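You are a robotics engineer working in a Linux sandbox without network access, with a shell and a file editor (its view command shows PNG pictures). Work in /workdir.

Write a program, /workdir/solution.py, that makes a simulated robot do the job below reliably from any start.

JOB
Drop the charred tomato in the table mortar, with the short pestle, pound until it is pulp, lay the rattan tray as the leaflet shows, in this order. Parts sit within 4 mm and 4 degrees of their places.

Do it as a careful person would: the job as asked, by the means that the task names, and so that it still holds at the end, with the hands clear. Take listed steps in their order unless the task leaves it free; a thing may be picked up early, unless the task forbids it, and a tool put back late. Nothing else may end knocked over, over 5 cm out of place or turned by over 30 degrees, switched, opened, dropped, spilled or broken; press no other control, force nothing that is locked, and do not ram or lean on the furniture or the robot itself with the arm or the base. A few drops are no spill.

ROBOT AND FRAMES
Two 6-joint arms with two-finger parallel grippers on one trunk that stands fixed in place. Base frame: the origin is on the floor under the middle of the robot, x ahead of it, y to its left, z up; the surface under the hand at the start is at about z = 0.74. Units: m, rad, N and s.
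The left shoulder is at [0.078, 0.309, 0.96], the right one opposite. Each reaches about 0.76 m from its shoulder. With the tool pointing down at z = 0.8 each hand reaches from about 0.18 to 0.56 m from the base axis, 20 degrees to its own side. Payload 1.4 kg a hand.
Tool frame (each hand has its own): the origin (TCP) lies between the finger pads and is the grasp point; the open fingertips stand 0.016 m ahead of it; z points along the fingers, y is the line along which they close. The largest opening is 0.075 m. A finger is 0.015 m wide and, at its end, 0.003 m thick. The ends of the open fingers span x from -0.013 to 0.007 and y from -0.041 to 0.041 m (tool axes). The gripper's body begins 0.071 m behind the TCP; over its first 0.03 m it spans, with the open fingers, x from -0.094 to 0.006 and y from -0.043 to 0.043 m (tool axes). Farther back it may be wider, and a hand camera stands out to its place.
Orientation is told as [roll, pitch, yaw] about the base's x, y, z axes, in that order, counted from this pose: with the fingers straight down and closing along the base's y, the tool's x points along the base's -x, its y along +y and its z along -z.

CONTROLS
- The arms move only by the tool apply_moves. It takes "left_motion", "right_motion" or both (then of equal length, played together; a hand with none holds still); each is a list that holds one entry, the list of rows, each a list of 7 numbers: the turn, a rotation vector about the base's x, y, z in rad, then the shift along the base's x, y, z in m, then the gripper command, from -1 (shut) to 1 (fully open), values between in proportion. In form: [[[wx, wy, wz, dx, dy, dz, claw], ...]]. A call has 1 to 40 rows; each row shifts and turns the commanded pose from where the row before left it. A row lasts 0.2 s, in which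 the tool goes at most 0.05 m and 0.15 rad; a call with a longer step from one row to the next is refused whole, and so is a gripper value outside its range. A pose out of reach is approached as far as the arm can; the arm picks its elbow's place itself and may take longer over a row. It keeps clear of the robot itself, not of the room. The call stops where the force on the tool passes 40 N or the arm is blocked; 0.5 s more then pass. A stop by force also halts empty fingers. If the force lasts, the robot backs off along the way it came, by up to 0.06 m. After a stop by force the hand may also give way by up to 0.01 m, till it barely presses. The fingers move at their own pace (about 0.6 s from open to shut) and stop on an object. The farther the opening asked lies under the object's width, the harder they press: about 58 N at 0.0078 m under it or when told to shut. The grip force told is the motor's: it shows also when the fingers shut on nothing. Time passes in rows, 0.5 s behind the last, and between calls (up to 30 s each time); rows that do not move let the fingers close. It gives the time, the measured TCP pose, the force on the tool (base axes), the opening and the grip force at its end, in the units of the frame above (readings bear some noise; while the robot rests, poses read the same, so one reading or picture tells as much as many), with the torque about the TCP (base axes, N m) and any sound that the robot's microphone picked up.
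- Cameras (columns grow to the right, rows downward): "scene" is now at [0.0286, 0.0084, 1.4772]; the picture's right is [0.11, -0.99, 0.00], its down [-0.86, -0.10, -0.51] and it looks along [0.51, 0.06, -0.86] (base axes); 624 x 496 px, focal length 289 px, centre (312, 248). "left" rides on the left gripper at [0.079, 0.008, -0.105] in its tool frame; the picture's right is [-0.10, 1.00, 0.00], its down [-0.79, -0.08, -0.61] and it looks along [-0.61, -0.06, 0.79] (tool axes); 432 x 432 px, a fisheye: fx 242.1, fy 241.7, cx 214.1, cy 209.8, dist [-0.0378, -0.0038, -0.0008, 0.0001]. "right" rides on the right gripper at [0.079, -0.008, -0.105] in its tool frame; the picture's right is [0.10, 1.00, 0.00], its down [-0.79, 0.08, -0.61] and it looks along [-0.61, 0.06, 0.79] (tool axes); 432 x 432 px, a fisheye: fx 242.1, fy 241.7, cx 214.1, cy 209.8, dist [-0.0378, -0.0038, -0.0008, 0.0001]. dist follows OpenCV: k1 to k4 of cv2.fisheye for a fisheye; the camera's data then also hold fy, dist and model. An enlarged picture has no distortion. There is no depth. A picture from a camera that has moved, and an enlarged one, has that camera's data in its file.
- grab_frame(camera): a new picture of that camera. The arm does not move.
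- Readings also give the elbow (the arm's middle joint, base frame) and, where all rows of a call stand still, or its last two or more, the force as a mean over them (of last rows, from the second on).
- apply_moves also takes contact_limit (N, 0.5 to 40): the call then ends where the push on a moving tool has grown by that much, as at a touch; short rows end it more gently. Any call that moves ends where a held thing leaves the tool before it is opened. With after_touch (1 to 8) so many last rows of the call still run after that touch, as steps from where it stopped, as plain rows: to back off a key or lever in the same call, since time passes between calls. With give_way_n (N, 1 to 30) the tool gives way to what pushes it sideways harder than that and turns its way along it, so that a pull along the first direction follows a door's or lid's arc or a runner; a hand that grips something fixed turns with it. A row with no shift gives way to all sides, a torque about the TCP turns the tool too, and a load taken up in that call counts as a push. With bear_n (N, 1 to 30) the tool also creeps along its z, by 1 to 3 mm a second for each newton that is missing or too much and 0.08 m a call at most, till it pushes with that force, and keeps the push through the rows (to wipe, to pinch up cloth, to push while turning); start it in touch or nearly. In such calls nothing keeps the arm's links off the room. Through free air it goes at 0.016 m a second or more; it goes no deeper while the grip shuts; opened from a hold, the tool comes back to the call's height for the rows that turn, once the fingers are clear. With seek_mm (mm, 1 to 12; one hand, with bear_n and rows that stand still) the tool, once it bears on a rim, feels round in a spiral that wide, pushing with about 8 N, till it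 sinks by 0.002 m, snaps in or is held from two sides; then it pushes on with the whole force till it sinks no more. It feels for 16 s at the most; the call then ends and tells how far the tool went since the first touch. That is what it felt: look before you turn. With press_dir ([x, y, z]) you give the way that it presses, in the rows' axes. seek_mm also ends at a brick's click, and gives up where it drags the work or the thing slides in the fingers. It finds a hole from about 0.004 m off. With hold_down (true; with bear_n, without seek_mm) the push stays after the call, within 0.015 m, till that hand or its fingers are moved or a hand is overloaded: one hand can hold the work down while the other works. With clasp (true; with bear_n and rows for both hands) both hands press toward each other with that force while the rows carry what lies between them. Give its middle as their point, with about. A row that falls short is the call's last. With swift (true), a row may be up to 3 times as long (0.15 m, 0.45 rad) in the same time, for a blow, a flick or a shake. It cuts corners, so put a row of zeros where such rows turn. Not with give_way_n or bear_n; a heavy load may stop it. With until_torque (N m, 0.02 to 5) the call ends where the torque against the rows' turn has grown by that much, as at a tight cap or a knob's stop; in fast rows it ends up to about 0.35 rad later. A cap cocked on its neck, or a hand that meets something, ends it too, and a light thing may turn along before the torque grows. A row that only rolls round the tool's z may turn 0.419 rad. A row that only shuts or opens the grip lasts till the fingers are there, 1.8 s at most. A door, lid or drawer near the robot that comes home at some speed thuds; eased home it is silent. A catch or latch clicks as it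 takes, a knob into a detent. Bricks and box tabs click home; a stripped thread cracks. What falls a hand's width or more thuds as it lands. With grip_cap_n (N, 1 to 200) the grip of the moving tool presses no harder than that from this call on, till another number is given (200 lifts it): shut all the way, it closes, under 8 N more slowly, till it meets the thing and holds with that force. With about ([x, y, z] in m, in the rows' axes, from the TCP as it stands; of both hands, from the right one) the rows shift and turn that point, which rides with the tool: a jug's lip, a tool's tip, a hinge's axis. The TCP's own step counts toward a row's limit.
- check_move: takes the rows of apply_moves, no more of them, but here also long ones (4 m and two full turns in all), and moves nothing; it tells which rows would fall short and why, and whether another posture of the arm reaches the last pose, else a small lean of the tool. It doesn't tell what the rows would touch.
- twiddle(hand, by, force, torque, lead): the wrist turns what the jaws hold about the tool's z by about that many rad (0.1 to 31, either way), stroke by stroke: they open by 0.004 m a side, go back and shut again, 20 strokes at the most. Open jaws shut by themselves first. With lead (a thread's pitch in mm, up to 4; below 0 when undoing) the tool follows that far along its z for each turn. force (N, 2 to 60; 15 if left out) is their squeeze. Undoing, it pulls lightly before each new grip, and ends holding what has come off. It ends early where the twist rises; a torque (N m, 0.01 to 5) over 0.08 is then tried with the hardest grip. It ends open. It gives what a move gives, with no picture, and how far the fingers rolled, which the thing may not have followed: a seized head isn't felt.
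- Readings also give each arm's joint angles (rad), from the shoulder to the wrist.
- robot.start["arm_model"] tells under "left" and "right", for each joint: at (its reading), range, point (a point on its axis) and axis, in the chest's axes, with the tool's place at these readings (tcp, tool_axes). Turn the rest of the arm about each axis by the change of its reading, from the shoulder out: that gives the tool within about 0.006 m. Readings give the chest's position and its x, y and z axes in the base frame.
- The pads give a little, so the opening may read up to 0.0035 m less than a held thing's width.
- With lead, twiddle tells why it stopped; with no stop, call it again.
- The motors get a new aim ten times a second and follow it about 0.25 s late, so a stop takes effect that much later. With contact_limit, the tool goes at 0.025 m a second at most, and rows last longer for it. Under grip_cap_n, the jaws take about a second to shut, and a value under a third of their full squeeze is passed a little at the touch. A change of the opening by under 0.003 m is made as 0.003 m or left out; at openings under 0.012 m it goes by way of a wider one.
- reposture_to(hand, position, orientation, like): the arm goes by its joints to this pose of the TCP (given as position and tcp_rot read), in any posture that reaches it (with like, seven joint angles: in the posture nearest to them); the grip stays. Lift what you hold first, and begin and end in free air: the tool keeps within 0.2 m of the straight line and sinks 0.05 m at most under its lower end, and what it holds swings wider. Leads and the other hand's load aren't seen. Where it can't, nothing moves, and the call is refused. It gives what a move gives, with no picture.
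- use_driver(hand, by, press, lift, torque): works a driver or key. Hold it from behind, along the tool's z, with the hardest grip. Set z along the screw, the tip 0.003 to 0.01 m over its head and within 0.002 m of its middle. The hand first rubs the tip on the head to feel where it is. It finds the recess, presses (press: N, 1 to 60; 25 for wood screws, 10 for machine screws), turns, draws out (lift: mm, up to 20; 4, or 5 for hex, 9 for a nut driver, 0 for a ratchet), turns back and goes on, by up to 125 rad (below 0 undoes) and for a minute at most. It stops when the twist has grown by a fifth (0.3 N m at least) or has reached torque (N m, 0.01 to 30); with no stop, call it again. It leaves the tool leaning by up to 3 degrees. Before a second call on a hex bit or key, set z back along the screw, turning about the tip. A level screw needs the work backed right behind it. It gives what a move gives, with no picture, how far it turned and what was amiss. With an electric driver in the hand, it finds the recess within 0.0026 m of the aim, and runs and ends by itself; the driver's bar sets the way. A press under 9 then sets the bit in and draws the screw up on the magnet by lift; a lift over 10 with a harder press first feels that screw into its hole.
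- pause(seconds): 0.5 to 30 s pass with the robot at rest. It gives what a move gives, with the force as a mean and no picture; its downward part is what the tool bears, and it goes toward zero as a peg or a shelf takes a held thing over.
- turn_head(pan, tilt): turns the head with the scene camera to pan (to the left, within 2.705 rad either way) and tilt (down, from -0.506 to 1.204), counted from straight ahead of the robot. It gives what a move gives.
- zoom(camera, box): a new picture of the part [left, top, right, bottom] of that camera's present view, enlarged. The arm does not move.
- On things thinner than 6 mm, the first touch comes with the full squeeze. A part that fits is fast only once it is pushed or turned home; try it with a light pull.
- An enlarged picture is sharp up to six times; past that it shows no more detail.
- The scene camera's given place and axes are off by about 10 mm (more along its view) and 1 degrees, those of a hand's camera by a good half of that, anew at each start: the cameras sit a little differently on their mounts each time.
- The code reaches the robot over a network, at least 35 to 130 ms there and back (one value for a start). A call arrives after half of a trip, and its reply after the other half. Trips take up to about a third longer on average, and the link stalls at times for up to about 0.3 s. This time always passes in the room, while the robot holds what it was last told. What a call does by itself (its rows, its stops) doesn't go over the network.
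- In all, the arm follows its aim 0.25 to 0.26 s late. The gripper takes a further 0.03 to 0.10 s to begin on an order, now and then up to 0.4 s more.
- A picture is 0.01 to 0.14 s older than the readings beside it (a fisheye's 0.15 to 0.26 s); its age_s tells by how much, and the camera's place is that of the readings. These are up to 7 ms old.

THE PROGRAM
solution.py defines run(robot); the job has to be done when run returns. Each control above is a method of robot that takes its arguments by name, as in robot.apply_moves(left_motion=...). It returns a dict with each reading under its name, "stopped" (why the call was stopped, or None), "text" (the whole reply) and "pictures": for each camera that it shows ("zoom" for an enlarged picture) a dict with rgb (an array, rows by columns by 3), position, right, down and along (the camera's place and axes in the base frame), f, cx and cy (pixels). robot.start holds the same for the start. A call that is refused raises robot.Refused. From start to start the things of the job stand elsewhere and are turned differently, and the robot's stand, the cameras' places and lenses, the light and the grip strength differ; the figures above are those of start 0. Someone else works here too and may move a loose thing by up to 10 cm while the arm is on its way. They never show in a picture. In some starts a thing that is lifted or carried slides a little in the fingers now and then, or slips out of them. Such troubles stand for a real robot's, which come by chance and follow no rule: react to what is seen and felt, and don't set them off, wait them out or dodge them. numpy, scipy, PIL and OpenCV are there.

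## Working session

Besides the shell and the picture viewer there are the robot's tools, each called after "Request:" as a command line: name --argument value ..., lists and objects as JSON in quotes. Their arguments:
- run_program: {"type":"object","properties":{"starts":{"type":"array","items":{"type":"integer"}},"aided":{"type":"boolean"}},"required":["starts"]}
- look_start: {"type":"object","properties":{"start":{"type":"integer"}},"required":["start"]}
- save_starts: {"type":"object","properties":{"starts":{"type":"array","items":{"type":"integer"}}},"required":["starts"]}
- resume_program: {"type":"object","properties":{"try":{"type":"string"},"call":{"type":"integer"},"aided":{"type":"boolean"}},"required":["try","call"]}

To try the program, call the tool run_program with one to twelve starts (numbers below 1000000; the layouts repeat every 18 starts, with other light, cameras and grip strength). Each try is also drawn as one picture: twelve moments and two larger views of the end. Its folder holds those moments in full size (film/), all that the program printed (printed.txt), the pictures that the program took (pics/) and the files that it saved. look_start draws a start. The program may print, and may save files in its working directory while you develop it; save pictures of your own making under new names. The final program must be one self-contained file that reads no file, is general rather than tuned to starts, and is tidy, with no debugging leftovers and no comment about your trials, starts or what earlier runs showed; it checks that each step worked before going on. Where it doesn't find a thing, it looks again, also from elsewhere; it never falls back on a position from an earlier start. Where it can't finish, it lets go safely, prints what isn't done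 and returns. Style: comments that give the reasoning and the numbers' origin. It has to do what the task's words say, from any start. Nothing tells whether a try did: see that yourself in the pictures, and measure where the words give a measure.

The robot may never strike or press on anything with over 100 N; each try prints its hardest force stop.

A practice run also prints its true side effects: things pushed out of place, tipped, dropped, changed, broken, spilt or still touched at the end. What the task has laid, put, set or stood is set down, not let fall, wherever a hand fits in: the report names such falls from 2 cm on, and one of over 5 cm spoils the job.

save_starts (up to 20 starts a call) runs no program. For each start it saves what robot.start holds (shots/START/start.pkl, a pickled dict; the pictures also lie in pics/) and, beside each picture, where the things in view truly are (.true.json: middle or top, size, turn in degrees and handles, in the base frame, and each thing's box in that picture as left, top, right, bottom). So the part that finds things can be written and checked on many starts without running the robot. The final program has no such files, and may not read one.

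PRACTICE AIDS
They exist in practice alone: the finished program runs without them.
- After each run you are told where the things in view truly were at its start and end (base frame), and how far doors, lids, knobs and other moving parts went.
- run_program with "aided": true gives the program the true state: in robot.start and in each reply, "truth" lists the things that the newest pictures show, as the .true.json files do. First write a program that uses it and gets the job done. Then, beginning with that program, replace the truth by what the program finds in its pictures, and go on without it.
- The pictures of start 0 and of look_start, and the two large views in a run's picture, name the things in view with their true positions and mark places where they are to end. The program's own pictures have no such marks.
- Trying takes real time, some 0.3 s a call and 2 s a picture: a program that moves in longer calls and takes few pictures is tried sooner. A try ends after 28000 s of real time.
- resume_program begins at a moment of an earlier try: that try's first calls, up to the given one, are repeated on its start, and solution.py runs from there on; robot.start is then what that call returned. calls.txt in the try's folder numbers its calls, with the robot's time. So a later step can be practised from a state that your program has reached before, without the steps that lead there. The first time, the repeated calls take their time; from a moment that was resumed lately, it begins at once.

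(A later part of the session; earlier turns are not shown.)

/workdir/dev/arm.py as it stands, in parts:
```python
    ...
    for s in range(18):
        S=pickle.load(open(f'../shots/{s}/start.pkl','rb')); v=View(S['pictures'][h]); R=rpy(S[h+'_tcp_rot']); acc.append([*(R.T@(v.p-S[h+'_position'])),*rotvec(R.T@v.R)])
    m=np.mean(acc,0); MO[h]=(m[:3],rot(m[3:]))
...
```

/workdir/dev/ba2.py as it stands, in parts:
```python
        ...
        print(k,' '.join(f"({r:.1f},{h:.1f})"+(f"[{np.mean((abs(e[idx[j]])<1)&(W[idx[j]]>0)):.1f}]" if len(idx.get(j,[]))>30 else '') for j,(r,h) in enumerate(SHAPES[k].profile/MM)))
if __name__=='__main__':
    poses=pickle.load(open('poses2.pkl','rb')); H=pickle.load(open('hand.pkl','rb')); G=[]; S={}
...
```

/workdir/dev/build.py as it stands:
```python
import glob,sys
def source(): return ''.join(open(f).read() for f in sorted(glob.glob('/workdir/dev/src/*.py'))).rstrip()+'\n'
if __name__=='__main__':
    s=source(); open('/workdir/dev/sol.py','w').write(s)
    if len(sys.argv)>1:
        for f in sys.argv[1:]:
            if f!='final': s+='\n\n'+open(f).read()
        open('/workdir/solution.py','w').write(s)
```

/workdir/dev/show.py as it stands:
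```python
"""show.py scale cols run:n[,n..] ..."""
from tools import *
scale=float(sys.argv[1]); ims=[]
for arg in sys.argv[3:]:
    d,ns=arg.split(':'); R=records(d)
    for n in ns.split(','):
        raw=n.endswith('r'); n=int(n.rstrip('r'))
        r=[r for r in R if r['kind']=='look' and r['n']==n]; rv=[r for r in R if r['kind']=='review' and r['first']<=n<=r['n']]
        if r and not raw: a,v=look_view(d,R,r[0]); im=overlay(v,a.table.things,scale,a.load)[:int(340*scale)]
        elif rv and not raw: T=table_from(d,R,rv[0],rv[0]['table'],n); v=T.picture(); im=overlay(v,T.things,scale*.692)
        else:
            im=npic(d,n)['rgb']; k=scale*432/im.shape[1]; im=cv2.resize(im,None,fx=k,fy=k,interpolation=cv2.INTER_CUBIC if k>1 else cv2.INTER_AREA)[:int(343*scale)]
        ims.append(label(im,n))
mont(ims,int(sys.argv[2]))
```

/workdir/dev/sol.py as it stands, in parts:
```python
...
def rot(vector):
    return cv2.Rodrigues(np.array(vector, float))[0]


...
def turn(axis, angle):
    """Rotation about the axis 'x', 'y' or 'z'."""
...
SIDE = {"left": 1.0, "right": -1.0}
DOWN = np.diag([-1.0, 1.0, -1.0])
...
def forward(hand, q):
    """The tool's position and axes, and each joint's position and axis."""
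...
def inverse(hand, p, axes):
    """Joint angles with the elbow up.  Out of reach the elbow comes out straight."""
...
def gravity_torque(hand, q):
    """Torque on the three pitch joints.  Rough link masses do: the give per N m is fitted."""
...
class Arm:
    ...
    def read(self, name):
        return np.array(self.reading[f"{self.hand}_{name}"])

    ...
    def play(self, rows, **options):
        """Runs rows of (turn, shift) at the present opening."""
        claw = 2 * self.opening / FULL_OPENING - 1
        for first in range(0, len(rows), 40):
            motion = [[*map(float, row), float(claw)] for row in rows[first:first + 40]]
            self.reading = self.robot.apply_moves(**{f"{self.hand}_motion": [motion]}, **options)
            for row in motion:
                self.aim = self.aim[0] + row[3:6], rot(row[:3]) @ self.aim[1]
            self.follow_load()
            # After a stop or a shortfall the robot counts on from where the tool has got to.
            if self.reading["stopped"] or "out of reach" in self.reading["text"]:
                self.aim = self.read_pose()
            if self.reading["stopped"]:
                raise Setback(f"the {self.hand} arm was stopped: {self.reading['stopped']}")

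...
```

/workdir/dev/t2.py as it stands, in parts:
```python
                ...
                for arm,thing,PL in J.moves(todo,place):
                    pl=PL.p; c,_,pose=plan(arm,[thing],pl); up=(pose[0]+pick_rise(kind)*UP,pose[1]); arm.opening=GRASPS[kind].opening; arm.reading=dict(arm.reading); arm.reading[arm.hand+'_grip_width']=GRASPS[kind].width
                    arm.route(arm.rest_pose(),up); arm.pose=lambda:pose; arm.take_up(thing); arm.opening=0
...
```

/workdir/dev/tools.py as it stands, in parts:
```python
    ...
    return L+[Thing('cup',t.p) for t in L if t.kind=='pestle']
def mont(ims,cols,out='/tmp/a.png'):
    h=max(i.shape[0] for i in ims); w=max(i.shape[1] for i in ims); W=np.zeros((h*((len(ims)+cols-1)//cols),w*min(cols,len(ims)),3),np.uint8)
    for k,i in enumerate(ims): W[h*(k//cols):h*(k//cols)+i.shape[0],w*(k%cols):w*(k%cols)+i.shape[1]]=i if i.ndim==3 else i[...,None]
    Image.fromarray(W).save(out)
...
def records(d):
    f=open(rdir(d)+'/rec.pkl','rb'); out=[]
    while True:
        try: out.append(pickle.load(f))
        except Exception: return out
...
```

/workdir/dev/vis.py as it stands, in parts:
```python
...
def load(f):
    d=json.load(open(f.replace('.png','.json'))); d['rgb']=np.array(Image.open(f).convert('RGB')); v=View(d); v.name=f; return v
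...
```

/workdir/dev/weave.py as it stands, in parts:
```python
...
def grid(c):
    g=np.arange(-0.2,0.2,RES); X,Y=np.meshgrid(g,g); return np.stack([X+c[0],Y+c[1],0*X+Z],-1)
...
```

View /workdir/runs/008_start3/film.png

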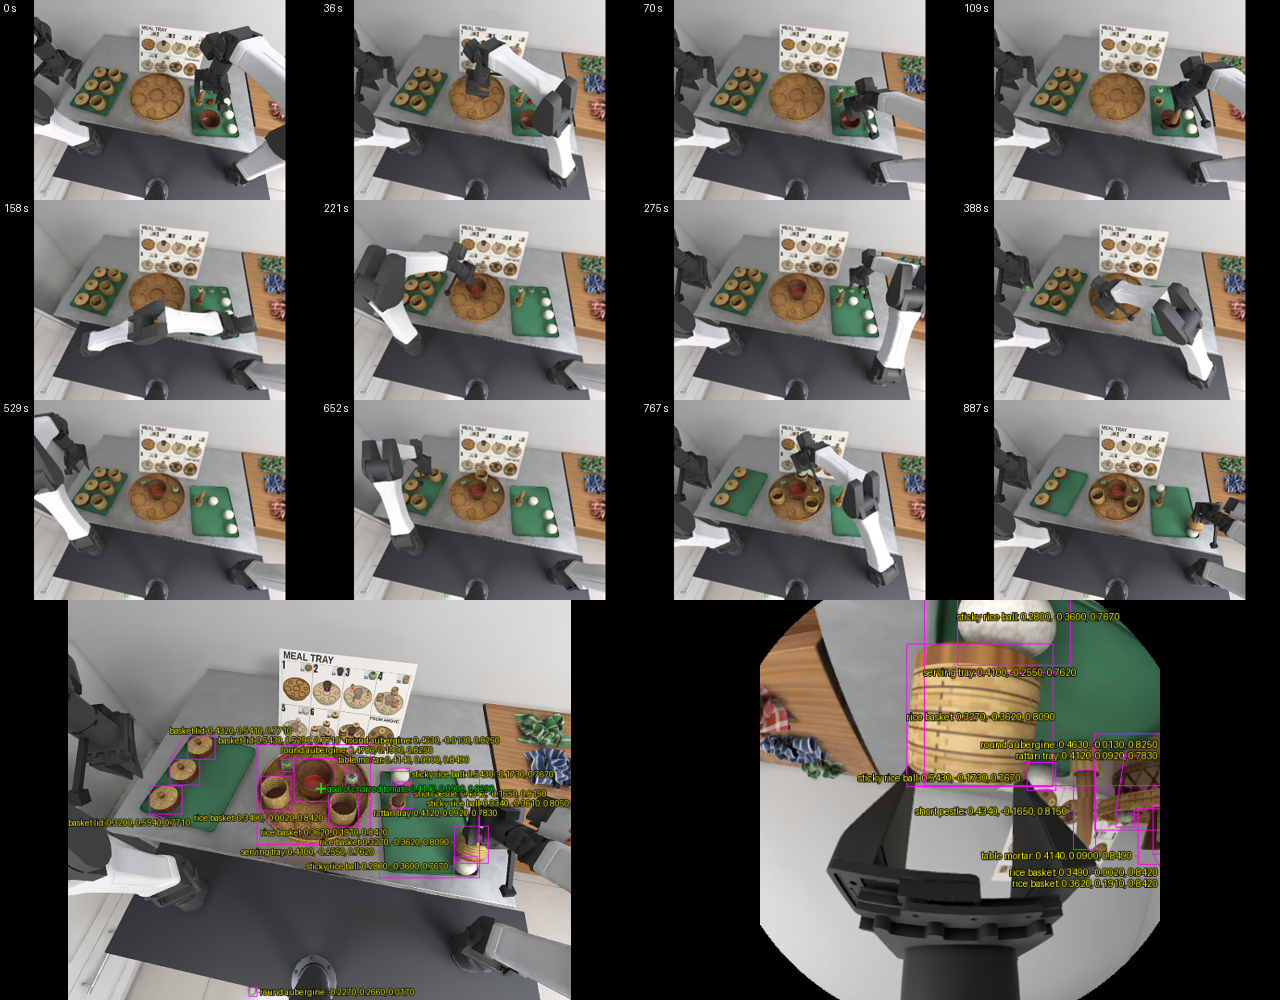

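```bash
cd /workdir/dev; cat > fr.py <<'E'
from tools import *
def series(d):
    R=records(d); out=[]; aim={}; prev={}
    for r in R:
        if r['kind']=='look': aim[r['arm']['hand']]=r['arm']['aim']; 
        if r['kind']=='review':
            for a in r['arms']: aim[a['hand']]=a['aim']
        if r['kind']!='call' or r['name']!='apply_moves': continue
        o=r['reply']
        for h in SIDE:
            rl,pt,yw=o[h+'_tcp_rot']; pose=np.array(o[h+'_position']),turn('z',yw)@turn('y',pt)@turn('x',rl)@DOWN; q=inverse(h,*pose)
            if h+'_motion' in r['args'] and h in aim:
                path=[inverse(h,*aim[h])]
                for row in r['args'][h+'_motion'][0]:
                    aim[h]=aim[h][0]+row[3:6],rot(row[:3])@aim[h][1]; path.append(inverse(h,*aim[h]))
                if o['stopped']: aim[h]=pose
                else: out.append(dict(h=h,n=r['n'],q0=prev[h],q=q,path=np.array(path),w=o[h+'_grip_width'],g=gravity_torque(h,q)))
            prev[h]=q
    return out
if __name__=='__main__':
    import matplotlib; matplotlib.use('Agg'); import matplotlib.pyplot as plt
    fig,ax=plt.subplots(3,6,figsize=(18,9))
    for i,(d,h) in enumerate((('008_start3','right'),('008_start3','left'),('008_start0','right'))):
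        S=[s for s in series(d) if s['h']==h]
        for j in range(6):
            x=np.array([s['q'][j]-s['q0'][j] for s in S]); y=np.array([s['path'][-1,j]-s['q'][j] for s in S])
            ax[i,j].scatter(np.arcsinh(x*1e3),y*1e3,s=8,c=['r' if .009<s['w']<.012 else 'b' for s in S]); ax[i,j].grid()
    plt.tight_layout(); plt.savefig('/tmp/a.png',dpi=75)
E
python fr.py
```

```text
Traceback (most recent call last):
  File "/workdir/dev/fr.py", line 21, in <module>
    import matplotlib; matplotlib.use('Agg'); import matplotlib.pyplot as plt
    ^^^^^^^^^^^^^^^^^
ModuleNotFoundError: No module named 'matplotlib'
```

View /tmp/a.png

```text
The path /tmp/a.png does not exist. Please provide a valid path.
```

```bash
cd /workdir/dev; cat >> tools.py <<'E'
def scatter(x,y,c=None,title='',w=260,h=240):
    x,y=np.array(x,float),np.array(y,float); im=np.full((h,w,3),255,np.uint8); x0,x1,y0,y1=x.min(),x.max()+1e-9,y.min(),y.max()+1e-9
    X=lambda v:int(10+(v-x0)/(x1-x0)*(w-20)); Y=lambda v:int(h-20-(v-y0)/(y1-y0)*(h-40))
    cv2.line(im,(X(0),0),(X(0),h),(200,200,200)); cv2.line(im,(0,Y(0)),(w,Y(0)),(200,200,200)); cv2.rectangle(im,(0,0),(w-1,h-1),(0,0,0))
    for k in range(len(x)): cv2.circle(im,(X(x[k]),Y(y[k])),2,[(0,0,255),(255,0,0),(0,160,0),(200,0,200),(0,180,180),(200,150,0),(0,0,0)][int(c[k])%7 if c is not None else 0],-1)
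    cv2.putText(im,f'{title} y {y0:.1f}..{y1:.1f}',(3,12),0,.4,(0,0,0)); cv2.putText(im,f'x {x0:.1f}..{x1:.1f}',(3,h-4),0,.4,(0,0,0)); return im
E
python - <<'E'
s=open('fr.py').read(); s=s[:s.index('    import matplotlib')]+'''    ims=[]
    for i,(d,h) in enumerate((('008_start3','right'),('008_start3','left'),('008_start0','right'))):
        S=[s for s in series(d) if s['h']==h and abs(s['path'][-1]-s['q']).max()<.06]
        for j in range(6):
            x=np.array([s['q'][j]-s['q0'][j] for s in S]); y=np.array([s['path'][-1,j]-s['q'][j] for s in S])
            ims.append(scatter(np.arcsinh(x*1e3),y*1e3,[.009<s['w']<.012 for s in S],f'{h} {j}'))
    mont(ims,6)
'''
open('fr.py','w').write(s)
E
python fr.py
```

```text
(no output)
```

View /tmp/a.png

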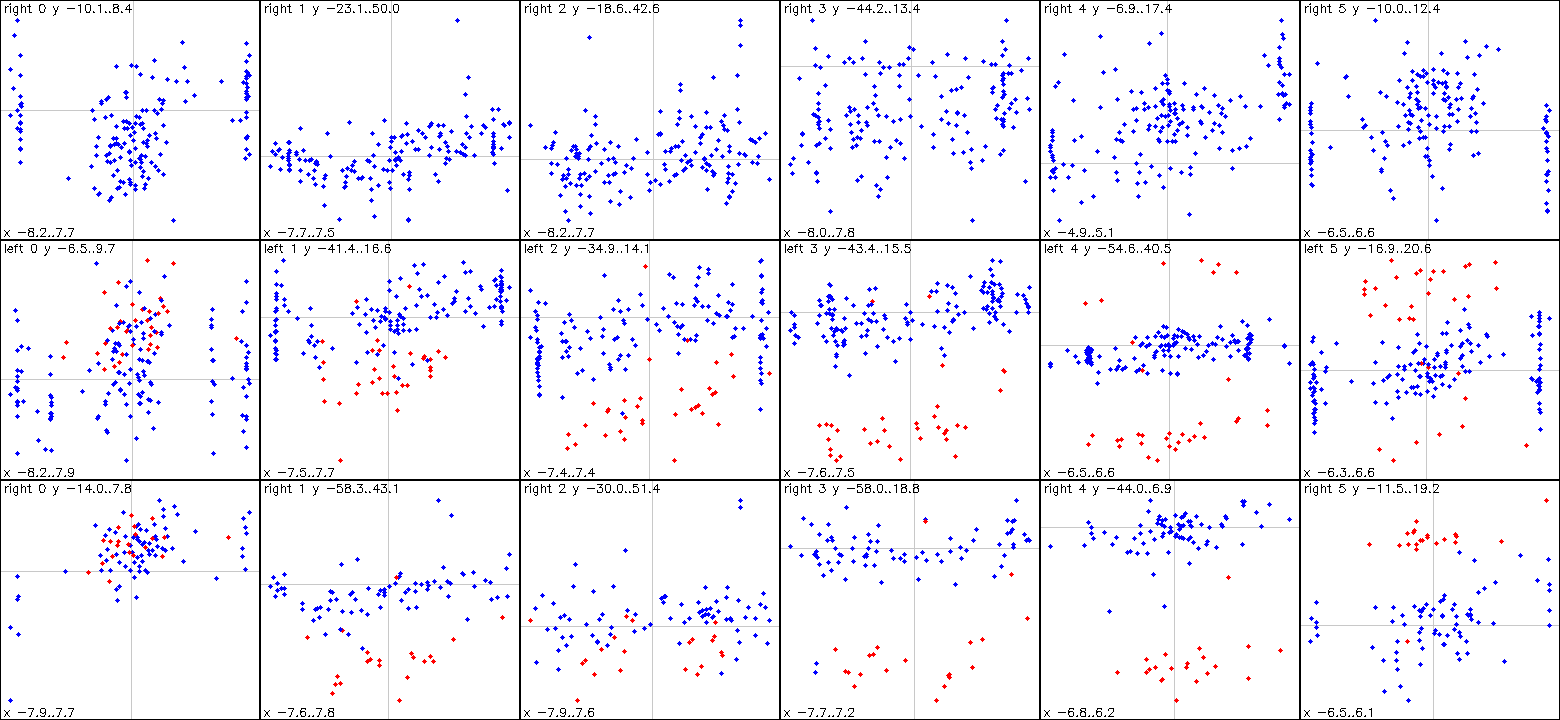

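```bash
cd /workdir/dev; cat > /tmp/q.py <<'E'
import sys; sys.path.insert(0,'/workdir/dev')
from fr import *
np.set_printoptions(precision=1,suppress=True,linewidth=220,formatter={'float':lambda v:'%6.1f'%v})
for s in series('008_start3'):
    if 407<s['n']<500 and s['h']=='left':
        h=s['h']; P=lambda q:forward(h,q)[0]
        print(s['n'],'%2d'%(len(s['path'])-1),(P(s['path'][-1])-P(s['path'][0]))*1e3,(P(s['q'])-P(s['q0']))*1e3,(P(s['path'][-1])-P(s['q']))*1e3,((s['q']-s['q0'])*1e3).clip(-99,99),(s['path'][-1]-s['q'])*1e3)
E
python /tmp/q.py
```

```text
408 12 [ 146.8   16.8 -195.1] [ 146.5   18.6 -192.5] [  -0.0   -2.0   -2.0] [ -99.0   99.0   99.0  -99.0   15.8   99.0] [  -5.7    5.2    0.2    0.1    4.8   10.1]
410  5 [  -1.7   -2.0  -39.0] [  -0.9   -2.8  -39.6] [  -0.8   -1.2   -1.3] [  -5.2   88.2   57.0  -99.0   -0.1    4.8] [  -3.2    3.2    0.3    2.1    4.9    8.0]
412  2 [  -1.0    0.6   -0.4] [  -0.4    0.0   -0.4] [  -1.4   -0.6   -1.4] [   0.6   -0.2    2.5   -2.5    1.0    5.0] [  -1.9    1.5    3.5   -0.7    6.1    4.9]
413  2 [  -0.6    0.6   -0.0] [  -1.3   -0.4   -0.7] [  -0.7    0.5   -0.7] [   0.5   -0.4    3.7   -0.2   -0.2   -0.4] [  -1.2    0.3    3.1   -3.4    8.4    5.0]
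414  2 [   0.6    1.0    0.7] [  -0.0    1.1   -0.5] [  -0.1    0.4    0.5] [  -0.1    0.6    2.2   -5.9    7.1    2.9] [  -0.3   -0.9   -1.3    2.4    3.5    2.2]
415  8 [   0.0    0.0    0.0] [  -0.2    0.4   -0.4] [   0.1   -0.0    0.9] [   1.3   -0.2    2.9   -4.6   -0.8   -2.1] [  -1.6   -0.7   -4.1    7.0    4.3    4.3]
416  5 [   0.3   -0.1   38.1] [  -3.3   -1.6   33.5] [   3.8    1.4    5.5] [  -0.3  -80.9  -44.5   99.0    0.4    1.3] [  -2.0   -6.6  -13.6    8.3    4.2    3.7]
418 22 [ 128.6 -320.4   41.0] [ 131.8 -317.5   46.6] [   0.6   -1.5   -0.1] [ -99.0   99.0  -99.0   99.0   22.5  -28.0] [  -1.7    3.2   -4.8    0.0   -2.4   -2.2]
420  3 [  -0.4   -2.4   -7.2] [  -1.0   -3.3   -6.8] [   1.2   -0.6   -0.5] [ -14.0    1.2   26.1  -31.9   21.9    0.0] [  -1.0    2.4   -1.5   -4.7    1.8   -1.1]
421  2 [   0.7    0.9   -0.3] [   0.1    0.2   -0.1] [   1.8    0.1   -0.7] [   0.5   -1.9    4.1   -4.2   -0.2   -0.4] [   0.2    5.0   -5.4   -2.5    3.6   -1.2]
422  2 [   0.6    0.7   -0.3] [   0.4    0.7    0.1] [   2.0    0.2   -1.1] [   1.6    0.5   -1.3    0.8   -0.6   -1.5] [  -0.2    6.0   -5.5   -3.4    5.9    0.2]
424  2 [   2.6   -0.3   -2.6] [   1.6    0.3   -4.3] [   3.0   -0.4    0.6] [  -0.6   28.8  -37.0   26.1    9.0    8.7] [   0.4    3.9   -7.7   -4.8    2.8    1.3]
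425  2 [   1.1   -0.8    2.2] [   2.1   -1.3    1.8] [   2.0    0.1    1.1] [  -1.0    5.6  -16.3    6.8    0.3    0.9] [   0.6    6.3  -15.2    7.4    4.7    6.9]
426  2 [  -1.1    0.6    0.3] [  -1.4    0.4    0.5] [   2.3    0.2    0.9] [  -1.6    2.7   -8.5   14.9    6.3    7.9] [   2.3    3.5   -8.9    0.1    0.3    4.5]
428  4 [   0.1   -0.3   -9.4] [   1.5    0.1   -7.9] [   0.9   -0.1   -0.6] [   1.3   16.3    2.1  -15.2    3.8   14.7] [   1.5    2.3   -1.3   -3.1   -3.0    2.5]
429  4 [   0.0    0.0    0.0] [   0.1    0.4   -0.0] [   0.8   -0.5   -0.6] [   0.8   -0.2    0.4   -0.2   -0.3   -0.8] [   0.7    2.5   -1.7   -2.9   -2.7    3.3]
430  5 [   0.2    0.1   38.0] [  -0.6   -0.5   29.4] [   1.6    0.0    8.0] [  -1.3   -3.7  -99.0   99.0   -0.3   -0.6] [   2.3  -13.2   -5.9    4.0   -2.5    3.7]
431 18 [-275.5  304.8  131.8] [-274.5  306.1  136.9] [   0.6   -1.3    2.9] [  99.0  -99.0   99.0   99.0  -45.6  -99.0] [  -0.7   -5.3   -7.1    5.4   -7.3    0.4]
440 10 [ 151.1   42.9  -68.5] [ 148.9   40.2  -66.0] [   2.5    1.4    0.2] [ -99.0   99.0  -99.0  -55.9   40.2   99.0] [  -1.4   -1.4    0.5  -12.2    4.4    0.8]
442 10 [-152.6  -43.6   69.8] [-148.1  -39.3   68.4] [  -2.0   -2.9    1.6] [  99.0  -99.0   99.0   72.9  -70.7  -99.0] [  -0.4  -10.6    3.6    7.6   -8.1   -2.4]
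443 15 [ 130.0 -328.8  -68.8] [ 127.0 -333.0  -67.1] [   1.1    1.3   -0.2] [ -99.0   99.0  -99.0  -73.7   36.1   99.0] [   4.8   -2.0    3.6   -4.6   -4.0  -11.1]
445 15 [-129.7  329.8   69.7] [-131.4  329.3   68.5] [   2.8    1.8    1.0] [  99.0  -99.0   99.0   88.6  -46.5  -99.0] [   0.9   13.1  -16.2    3.2   -2.6   -4.8]
446 15 [ 261.3    8.1 -194.4] [ 263.8   11.1 -190.5] [   0.3   -1.2   -2.9] [ -99.0   99.0  -99.0  -99.0   21.1   99.0] [  -2.6    5.0    3.3   -6.8    1.7    6.5]
448  5 [   0.4   -1.1  -40.8] [   1.4   -0.8  -41.0] [  -0.7   -1.5   -2.7] [  -2.5   76.3   36.1  -99.0    0.5    1.4] [  -4.3    5.5    0.5   -0.1    7.5    8.8]
450  2 [  -1.4   -0.3   -1.0] [  -0.3   -0.2   -0.4] [  -1.7   -1.7   -3.3] [   0.3    0.1    1.5   -0.8   -0.3    4.4] [  -4.8    1.5   10.6   -7.5    9.0    5.6]
451  2 [  -1.1   -0.1   -0.5] [  -2.2   -1.0   -2.1] [  -0.6   -0.8   -1.7] [  -3.0   -1.1   10.2   -4.0    7.0    0.0] [  -2.0   -1.0    9.7  -10.1    3.6    4.4]
452  2 [   1.0    0.9    1.6] [   0.0    0.4   -0.1] [   0.4   -0.3   -0.0] [   0.7    0.6   -0.6   -0.0    0.4    1.2] [  -1.0   -2.5    5.7   -7.9    1.1    1.3]
453  2 [   1.0    0.5    1.7] [   0.7    1.0    0.3] [   0.8   -0.7    1.4] [   1.6   -1.0    1.5   -5.4   -0.5   -1.5] [  -1.7   -3.0    0.2   -0.3   -0.5    0.7]
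454  8 [   0.0    0.0    0.0] [  -0.4   -0.4    0.0] [   1.2   -0.3    1.4] [  -0.5    0.6   -1.7    4.1   -0.2   -0.4] [  -1.2   -3.6    1.9   -4.4   -0.3    1.2]
455  5 [   0.2   -0.2   38.0] [  -1.5   -0.9   33.1] [   2.8    0.4    6.3] [  -0.8  -50.5  -52.7   99.0    0.2    0.8] [  -0.8  -11.8   -2.4   -1.9   -0.3    0.7]
457 16 [-156.9 -205.0   38.4] [-155.8 -205.3   45.1] [   1.7    0.7   -0.5] [ -99.0  -99.0   99.0  -99.0   36.0  -64.6] [   2.5    1.7    1.1   -8.4    3.1    5.0]
459  3 [   1.3   -1.5   -8.4] [   1.5   -0.8   -9.1] [   1.5    0.0    0.2] [  -8.8   21.0   17.3  -40.9   17.5   13.1] [   0.7    0.6   -0.7   -5.1    2.3    6.2]
460  2 [  -0.2   -0.8    0.7] [  -0.3   -0.7   -0.1] [   1.6   -0.1    1.0] [  -1.4   -0.2    0.7   -0.3   -1.5    1.3] [  -0.2   -0.4   -3.1   -1.7    3.9    6.8]
462  4 [  -0.2   -0.8   -8.5] [   0.0   -1.5   -6.8] [   1.4    0.6   -0.6] [  -4.8   11.0   19.0  -35.0    1.8    5.5] [   1.3    1.3    2.6   -9.7    4.2    3.5]
463  4 [   0.0    0.0    0.0] [  -0.6    0.5   -1.5] [   2.0    0.1    0.9] [   0.9   -0.8    8.2   -9.4    1.3    3.8] [   0.4    2.0   -5.6   -0.3    2.8   -0.3]
464  5 [   0.4    0.0   38.1] [   1.0    0.1   35.2] [   1.4    0.0    3.8] [  -0.1  -55.9  -93.6   99.0    2.2    0.0] [   0.8   -8.1   -5.9    4.9    0.5   -0.7]
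465 13 [-106.6  199.5  135.0] [-106.7  200.4  137.0] [   1.5   -0.9    1.8] [  99.0  -99.0  -99.0   99.0  -85.1  -99.0] [  -2.9   -0.3   -7.1    2.6   -5.4   -0.3]
474 10 [ 151.0   43.1  -68.9] [ 147.9   39.8  -67.0] [   4.5    2.3   -0.3] [ -99.0   99.0  -99.0  -59.1   43.2   99.0] [  -1.3    3.1   -5.3  -15.9    4.9    6.7]
476 10 [-151.5  -43.2   68.6] [-144.8  -38.7   66.6] [  -2.2   -2.2    1.8] [  99.0  -99.0   99.0   49.2  -37.9  -99.0] [   1.5  -12.3    4.2    5.9   -7.8   -7.9]
477 15 [ 130.0 -328.5  -69.0] [ 127.7 -329.2  -67.3] [   0.1   -1.5    0.1] [ -99.0   99.0  -99.0  -89.5   41.7   99.0] [  -1.9    4.5   -7.3    3.3   -4.1   -3.1]
479 15 [-128.8  329.5   69.3] [-130.6  329.4   67.7] [   1.9   -1.4    1.7] [  99.0  -99.0   99.0   99.0  -44.6  -99.0] [  -5.5    6.0  -12.5    8.4   -4.6    1.4]
480 11 [  73.3  -37.1 -195.8] [  74.0  -39.0 -192.5] [   1.1    0.5   -1.5] [ -99.0   99.0   99.0  -99.0   99.0   99.0] [  -4.9    9.0   -2.6   -5.3   12.0    9.6]
482  5 [  -1.1   -0.2  -37.5] [   0.6    1.4  -38.1] [  -0.6   -1.1   -0.9] [  -0.4   99.0   62.9  -99.0    8.5    3.8] [  -6.5    1.1    3.7   -3.1    9.2   11.3]
484  2 [  -1.4   -0.8   -0.7] [  -2.3   -1.6   -1.6] [   0.3   -0.3   -0.1] [  -2.7    0.1    7.9   -2.7    0.8    3.0] [  -4.1   -1.1    2.8   -4.8    6.4    7.4]
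485  2 [   0.8    0.8    1.0] [  -0.1    0.4   -0.0] [   1.2    0.1    0.9] [   1.4    0.1   -0.2    0.1    0.2    0.6] [  -2.7   -2.5   -0.4   -2.4    3.4    2.8]
486  2 [   0.9    0.4    1.0] [   0.8    0.5    0.4] [   1.4   -0.0    1.5] [   0.5    0.3   -2.3   -0.0    0.3   -0.6] [  -2.0   -4.2   -1.4    0.2    0.6   -0.1]
487  8 [   0.0    0.0    0.0] [  -0.4    0.2    0.2] [   1.8   -0.2    1.3] [   2.0    0.6   -3.0    5.9   -3.0   -5.3] [  -4.0   -4.9    1.5   -5.7    3.6    5.2]
488  5 [   0.5   -0.0   37.9] [  -0.2   -0.8   36.0] [   2.5    0.5    3.2] [  -3.0  -99.0  -62.7   99.0    1.9    3.3] [  -1.8  -10.6   -0.7   -3.5    2.1    2.7]
490 23 [ -12.5 -400.6   43.1] [ -10.0 -399.3   47.5] [   0.0   -0.7   -1.2] [ -99.0   99.0  -99.0   99.0  -99.0  -99.0] [  -0.9    2.8    1.4   -5.4   -2.5   -6.4]
492  3 [   1.8   -3.3   -8.7] [  -0.4   -1.5  -10.6] [   2.2   -2.5    0.7] [   0.5   31.5   -2.9  -11.4   -9.4   -0.6] [  -0.1    5.4   -9.3   -3.2   -1.5   -4.5]
493  2 [   2.3   -1.8    2.0] [   3.3   -2.3    1.1] [   1.3   -2.1    1.6] [   2.8   10.5  -19.5    6.9   -2.1   -0.8] [  -1.9   -0.1   -5.2   -2.7    0.8   -3.4]
494  2 [  -1.0    0.4    0.9] [  -0.5   -0.3    0.1] [   0.8   -1.3    2.5] [  -2.3   -1.9    2.6   -2.5    2.3    0.2] [  -1.1   -4.6   -2.2   -1.6    0.1   -1.6]
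495  2 [  -0.6    0.8    0.8] [  -0.1    0.4   -0.1] [   0.3   -1.0    3.3] [   0.6    0.4   -0.5    2.1   -0.1    0.5] [  -1.4  -10.2    3.0   -4.2    0.4   -1.0]
497  4 [   0.3    1.0   -7.9] [  -1.3    1.0   -5.6] [   1.9   -1.0    1.0] [   0.5   -3.1   30.4  -34.8   -2.3    2.1] [   1.6   -2.1    0.9   -8.7   -0.1   -1.8]
498  4 [   0.0    0.0    0.0] [  -0.0   -0.2   -1.3] [   1.9   -0.8    2.3] [  -0.4    1.7    3.3   -6.0    0.3    0.3] [   2.0   -3.8   -2.4   -2.7   -0.3   -2.2]
499  5 [   0.3    0.3   38.0] [  -0.2    0.4   35.3] [   2.4   -0.9    5.0] [   0.6  -45.3  -84.7   99.0   -1.3   -2.3] [   2.5   -7.1   -8.3    3.3    0.5   -0.8]
```

```bash
cd /workdir/dev; cat > /tmp/q.py <<'E'
import sys; sys.path.insert(0,'/workdir/dev')
from fr import *
for r in records('008_start3'):
    if r['kind']=='call' and 408<=r['n']<=430:
        o=r['reply']; 
        if 'left_position' in o: print(r['n'],r['name'][:5],o['left_position'],o['left_tcp_rot'],o['left_joint angles'],o['left_ft_force'],o['right_position'],o['right_tcp_rot'])
        else: print(r['n'],r['name'],list(o))
E
python /tmp/q.py
```

```text
408 apply [0.4104, 0.4493, 0.8325] [-0.047, -0.377, 0.415] [-0.424, 0.384, 0.0, 1.981, 0.4, 1.522, -0.007] [-0.6, 0.4, 0.6] [0.2471, -0.4769, 1.0311] [0.038, -0.246, -0.443]
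409 grab_frame ['stopped', 'text', 'taken']
410 apply [0.4095, 0.4465, 0.7929] [-0.049, -0.37, 0.415] [-0.419, 0.471, 0.0, 2.039, 0.26, 1.522, -0.003] [0.2, 0.5, 0.5] [0.2471, -0.477, 1.0311] [0.038, -0.246, -0.443]
411 grab_frame ['stopped', 'text', 'taken']
412 apply [0.4091, 0.4465, 0.7925] [-0.05, -0.37, 0.421] [-0.419, 0.473, 0.0, 2.039, 0.26, 1.522, 0.002] [0.7, -0.5, 0.3] [0.2471, -0.477, 1.0312] [0.038, -0.246, -0.443]
413 apply [0.4078, 0.4461, 0.7918] [-0.05, -0.367, 0.421] [-0.421, 0.473, 0.0, 2.044, 0.26, 1.522, 0.002] [-0.7, 0.1, 0.4] [0.2471, -0.477, 1.0312] [0.038, -0.246, -0.443]
414 apply [0.4078, 0.4472, 0.7913] [-0.044, -0.37, 0.424] [-0.419, 0.471, 0.0, 2.047, 0.253, 1.529, 0.003] [0.4, -0.5, 0.0] [0.2471, -0.477, 1.0312] [0.038, -0.246, -0.443]
415 apply [0.4076, 0.4476, 0.7909] [-0.044, -0.372, 0.423] [-0.421, 0.471, 0.0, 2.049, 0.25, 1.529, 0.003] [-0.2, -0.1, -0.2] [0.2471, -0.477, 1.0312] [0.038, -0.246, -0.443]
416 apply [0.4043, 0.446, 0.8244] [-0.044, -0.358, 0.424] [-0.421, 0.391, 0.0, 2.004, 0.389, 1.529, 0.003] [-0.1, 0.0, -1.5] [0.2471, -0.4771, 1.0312] [0.038, -0.246, -0.443]
417 grab_frame ['stopped', 'text', 'taken']
418 apply [0.5361, 0.1285, 0.871] [-0.01, -0.392, -0.368] [0.34, 0.777, 0.0, 1.185, 0.785, 1.55, -0.026] [-0.1, -0.2, -1.2] [0.2472, -0.4771, 1.0313] [0.038, -0.246, -0.443]
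419 grab_frame ['stopped', 'text', 'taken']
420 apply [0.5351, 0.1252, 0.8642] [0.012, -0.396, -0.382] [0.354, 0.78, 0.0, 1.21, 0.756, 1.573, -0.026] [-1.5, 0.0, 0.3] [0.2472, -0.4771, 1.0313] [0.038, -0.246, -0.443]
421 apply [0.5352, 0.1254, 0.8641] [0.012, -0.398, -0.382] [0.354, 0.78, 0.0, 1.211, 0.754, 1.573, -0.026] [0.6, 0.1, 0.5] [0.2472, -0.4771, 1.0312] [0.038, -0.246, -0.443]
422 apply [0.5356, 0.1261, 0.8642] [0.012, -0.398, -0.382] [0.353, 0.78, 0.0, 1.211, 0.754, 1.571, -0.026] [0.4, -0.4, -0.1] [0.2472, -0.4771, 1.0312] [0.038, -0.246, -0.443]
423 grab_frame ['stopped', 'text', 'taken']
424 apply [0.5372, 0.1264, 0.8599] [0.017, -0.38, -0.373] [0.354, 0.806, 0.0, 1.178, 0.775, 1.581, -0.017] [-0.9, 1.1, -0.8] [0.2472, -0.4771, 1.0312] [0.038, -0.246, -0.443]
425 apply [0.5393, 0.1251, 0.8617] [0.017, -0.384, -0.373] [0.354, 0.813, 0.0, 1.159, 0.785, 1.58, -0.017] [-1.8, 1.4, -0.7] [0.2472, -0.4771, 1.0312] [0.038, -0.246, -0.443]
426 apply [0.5379, 0.1255, 0.8622] [0.02, -0.375, -0.366] [0.356, 0.817, 0.0, 1.148, 0.799, 1.587, -0.01] [-5.9, 3.1, -1.4] [0.2471, -0.4772, 1.0312] [0.038, -0.246, -0.443]
427 grab_frame ['stopped', 'text', 'taken']
428 apply [0.5394, 0.1256, 0.8543] [0.018, -0.372, -0.349] [0.354, 0.833, 0.0, 1.152, 0.785, 1.59, 0.005] [-1.7, 0.2, 0.1] [0.2472, -0.4771, 1.0313] [0.038, -0.246, -0.443]
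429 apply [0.5395, 0.126, 0.8543] [0.018, -0.372, -0.349] [0.354, 0.833, 0.0, 1.152, 0.785, 1.59, 0.005] [-2.0, 0.4, 0.9] [0.2472, -0.4771, 1.0313] [0.038, -0.246, -0.443]
430 apply [0.5389, 0.1255, 0.8837] [0.018, -0.359, -0.351] [0.356, 0.827, 0.0, 1.04, 0.913, 1.59, 0.005] [1.5, -0.6, 0.3] [0.2472, -0.4771, 1.0313] [0.038, -0.246, -0.443]
```

```bash
cd /workdir/dev; cat ba2.py; python - <<'E'
import json
T=json.load(open('/workdir/shots/0/pics/000_scene.true.json'))
print([k for k in T]); seen=set()
for t in T['things']:
    if t['name'] not in seen: seen.add(t['name']); print({k:v for k,v in t.items() if k!='box'})
E
```

```text
from tools import *
import scipy.sparse as sp, scipy.sparse.linalg as spl
def ba(groups,things_sig,iters=3,fixed=(),sig=1e-3):
    """groups: list of (views, things). things_sig: thing -> sigma(3)"""
    kinds=[k for k in SHAPES if k!='tomato']; off={}; n=1
    for k in kinds: off[k]=n; n+=SHAPES[k].profile.size
    pri=[1/0.3]+[x for k in kinds for i,(r,h) in enumerate(SHAPES[k].profile) for x in (1e6 if r<1e-4 else 1/sig,1e6 if (h<1e-5 or abs(h-SHAPES[k].height)<1e-5) and k not in('cup','aubergine','rice ball') else 1/sig)]
    to={}
    for t,s in things_sig.items(): to[t]=n; n+=3; pri+=list(1/np.array(s))
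    co=n; n+=6*len(groups); pri=np.r_[pri,np.full(6*len(groups),30.)]**2; tot=np.zeros(n)
    for it in range(iters):
        I=[];Jx=[];V=[];b=[];W=[];m=0;K=[]
        for gi,(views,things) in enumerate(groups):
            for v in views:
                for t in things:
                    if t.kind=='tomato' or t not in to: continue
                    P,px,N=visible_outline(v,t,things)
                    if len(P)<3: continue
                    o,f=find_edges(v,t.kind,px,N,3); pull=(N[:,None]@v.slopes(P))[:,0]; L=(P-t.p)@t.axes; rh=np.c_[norm(L[:,:2]),L[:,2]]; pr=t.shape.profile; d=t.shape.sides
                    fr=(((rh[:,None]-pr[:-1])*d).sum(2)/(d*d).sum(1)).clip(0,1); j=norm(pr[:-1]+fr[...,None]*d-rh[:,None]).argmin(1); fr=fr[np.arange(len(j)),j]
                    gr=(pull*(unit(L*[1,1,0])@t.axes.T)).sum(1); gh=pull@t.axes[:,2]; base=off[t.kind]+2*j; z=np.zeros(len(P),int)
                    cols=np.c_[z,base,base+1,base+2,base+3,z[:,None]+to[t]+np.arange(3),z[:,None]+co+6*gi+np.arange(6)]
                    val=np.c_[z+1.,gr*(1-fr),gh*(1-fr),gr*fr,gh*fr,pull,-pull,-np.cross(P-v.p,pull)]
                    I.append(np.repeat(m+np.arange(len(P)),14)); Jx.append(cols.ravel()); V.append(val.ravel()); b.append(o-tot[0]); m+=len(P)
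                    W.append(f*np.minimum(1,t.shape.step*v.focal[0]/norm(P-v.p)/5)); K+=[(t.kind,int(round(x))) for x in j+fr]
        A=sp.csr_matrix((np.concatenate(V),(np.concatenate(I),np.concatenate(Jx))),shape=(m,n)); b=np.concatenate(b); W=np.concatenate(W); x=np.zeros(n)
        for sc in (2,1,.6,.6):
            w=W/(1+((b-A@x)/sc)**2); At=A.T.multiply(w).tocsr(); x=spl.spsolve((At@A+sp.diags(pri)).tocsc(),At@b-pri*tot)
        tot+=x; e=b-A@x; print('median',np.median(abs(e[W>0])).round(3),'bias',tot[0].round(2))
        for k in kinds:
            s=SHAPES[k]; s.__init__((s.profile+x[off[k]:off[k]+s.profile.size].reshape(-1,2))/MM,np.flatnonzero(s.creased),(6,) if k=="tray" else (),s.step)
        for t in to: t.p=t.p+x[to[t]:to[t]+3]
        for gi,(views,_) in enumerate(groups):
            for v in views: v.p=v.p+x[co+6*gi:][:3]; v.axes=rot(x[co+6*gi+3:][:3])@v.axes
    for k in kinds:
        idx={}
        for i,(kk,j) in enumerate(K):
            if kk==k: idx.setdefault(j,[]).append(i)
        print(k,' '.join(f"({r:.1f},{h:.1f})"+(f"[{np.mean((abs(e[idx[j]])<1)&(W[idx[j]]>0)):.1f}]" if len(idx.get(j,[]))>30 else '') for j,(r,h) in enumerate(SHAPES[k].profile/MM)))
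if __name__=='__main__':
    poses=pickle.load(open('poses2.pkl','rb')); H=pickle.load(open('hand.pkl','rb')); G=[]; S={}
    for s in (0,3,14):
        T=true_things(s); d=f'../runs/004_start{s}/pics/'; S.update({t:(4e-4,4e-4,1e-5) for t in T})
        cast={c:colour_cast(pic(d+f'000_{c}.png')['rgb']) for c in ('scene','left','right')}; V=[]
        for i in range(3,14):
            v=View(pic(d+f'{i:03d}_zoom.png'),cast['scene']); v.p,v.axes=poses[d+'003_zoom.png'][:2]; V.append(v)
        G.append((V,T))
        for ss,h,f,_,_,p,R,n in H:
            if ss==s and 'zoom' not in f: v=View(pic(f),cast[h]); v.p,v.axes=p,R; v.open[165:]=0; G.append(([v],T))
    ba(G,S)
    # floor height: weave marks against edge-fitted cameras
    for V,T in G:
        if len(V)>1: sv=V[0]; W=Weave(sv,[t for t in T if t.kind=='tray'][0]); print(); continue
        m=W.marks(V[0],T,.005)
        if m and len(m[0])>40:
            a=unit(m[0]-sv.p); b=V[0].rays(m[1]); z=[(sv.p+x*np.linalg.lstsq(np.c_[x,-y],V[0].p-sv.p,rcond=None)[0][0])[2] for x,y in zip(a,b) if x@y<.9]
            if z: print(round((np.median(z)-.74)*1000,1),end=' ')
['time_s', 'things']
{'name': 'charred tomato', 'centre': [0.548, -0.279, 0.761], 'size': [0.049, 0.04, 0.032], 'yaw': -68.0, 'tilt': 0, 'foot_top_z': [0.745, 0.777]}
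{'name': 'table mortar', 'centre': [0.406, -0.24, 0.786], 'size': [0.111, 0.108, 0.083], 'yaw': -88.0, 'tilt': 0, 'foot_top_z': [0.745, 0.828]}
{'name': 'short pestle', 'centre': [0.535, -0.197, 0.815], 'size': [0.032, 0.032, 0.14], 'yaw': -88.0, 'tilt': 0, 'foot_top_z': [0.745, 0.885]}
{'name': 'rattan tray', 'centre': [0.537, 0.037, 0.783], 'size': [0.336, 0.336, 0.086], 'yaw': -91.0, 'tilt': 0, 'foot_top_z': [0.74, 0.826]}
{'name': 'rice basket', 'centre': [0.402, 0.325, 0.779], 'size': [0.076, 0.076, 0.068], 'yaw': -91.0, 'tilt': 0, 'foot_top_z': [0.745, 0.813]}
{'name': 'sticky rice ball', 'centre': [0.381, -0.376, 0.767], 'size': [0.054, 0.054, 0.044], 'yaw': -88.0, 'tilt': 0, 'foot_top_z': [0.745, 0.789]}
{'name': 'basket lid', 'centre': [0.404, 0.445, 0.771], 'size': [0.086, 0.086, 0.052], 'yaw': -91.0, 'tilt': 0, 'foot_top_z': [0.745, 0.797]}
{'name': 'round aubergine', 'centre': [0.634, -0.367, 0.762], 'size': [0.038, 0.038, 0.034], 'yaw': -88.0, 'tilt': 0, 'foot_top_z': [0.745, 0.779]}
```

```bash
cd /workdir/dev; grep -n "^5[1-4]" ../runs/008_start3/log.txt | cut -c1-140;  python show.py 1.6 2 008_start3:427,523,525,538
```

```text
288:510 737   look [1.  3.2 1.8] [-1.   0.5 -0.1]
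289:513 744   look [ 0.1 -1.4 -0.5] [ 0.4 -0.3  0.2]
290:514 748 DONE basket [ 2.4 -0.1 -0. ] [ 0.4 -2.3 -0. ] [-1.5 -0.4  0. ]
291:514 748 PICK right rice ball [ 390. -325.  745.] tilt 36
292:516 752   look [-0.2 -0.8 -1.2] [0.3 0.3 0.1]
293:516 752   sight rice ball [-0.4 -0.6  0. ]
294:516 752   settle 0 [-1.2 -0.2  1.2] [-1.2 -0.2  1.2] ang 0.9
295:518 754   look [-1.1 -0.3 -0.3] [ 0.   0.3 -0. ]
296:518 754   sight rice ball [-0.1 -0.4  0. ]
297:521 757   settle 3 [-1.1 -0.6  0.9] [-0.2  0.6 -0.7] ang 0.4
298:522 760   gripped w 51.2 f 6.0
299:524 762   look [ 0.3  0.2 -0. ] [-0.  -0.1 -0. ] held [0.4 0.8 1.8] [ 0.1  2.  -0.1] lean 3.0
300:524 762  PUT [528.2 105.9 821.5]
301:526 767   look [ 0.7  0.  -0.3] [-0.4 -0.3  0.8] held [ 0.5 -0.8 -2. ] [ 0.9 -2.4 -0.7] lean 2.0
302:526 767   sight basket [-0.5  0.5  0. ]
303:528 770   settle 1 [-0.5  1.7  5.3] [-0.3  0.3 -1.1] ang 0.1
304:529 770   look [-3.1  3.2  1.9] [ 0.2 -0.6  1.9] held [-0.5  0.   0.6] [ 0.1 -0.9 -0.1] lean 1.6
305:529 770   sight basket [-0.9  1.2  0. ]
306:537 778   settle 8 [-1.8  3.1  0.7] [-0.1 -0.3  3.2] ang 0.2
307:538 778   look [ 1.8  0.  -1.7] [-0.   0.6 -1.2] held [-0.6  0.4  0.8] [-0.7 -1.2  0.4] lean 1.3
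308:538 778   sight basket [1.1 0.4 0. ]
309:539 780   release off [-1.2 -1.8 32.2] lean 0.6 F [ 2.5  0.8 -0.5]
310:547 788 review LOST basket LOST rice ball
311:549 795   look [ 0.4 -4.1 -0.4] [ 0.3 -0.4 -1.2]Traceback (most recent call last):
  File "/workdir/dev/show.py", line 12, in <module>
    im=npic(d,n)['rgb']; k=scale*432/im.shape[1]; im=cv2.resize(im,None,fx=k,fy=k,interpolation=cv2.INTER_CUBIC if k>1 else cv2.INTER_AREA)[:int(343*scale)]
       ~~~~^^^^^
  File "/workdir/dev/tools.py", line 34, in npic
    return pic(_P[d][n])
               ~~~~~^^^
KeyError: 523
```

```bash
cd /workdir/dev; python show.py 1.6 2 008_start3:427,524,526,538,496,417
```

```text
(no output)
```

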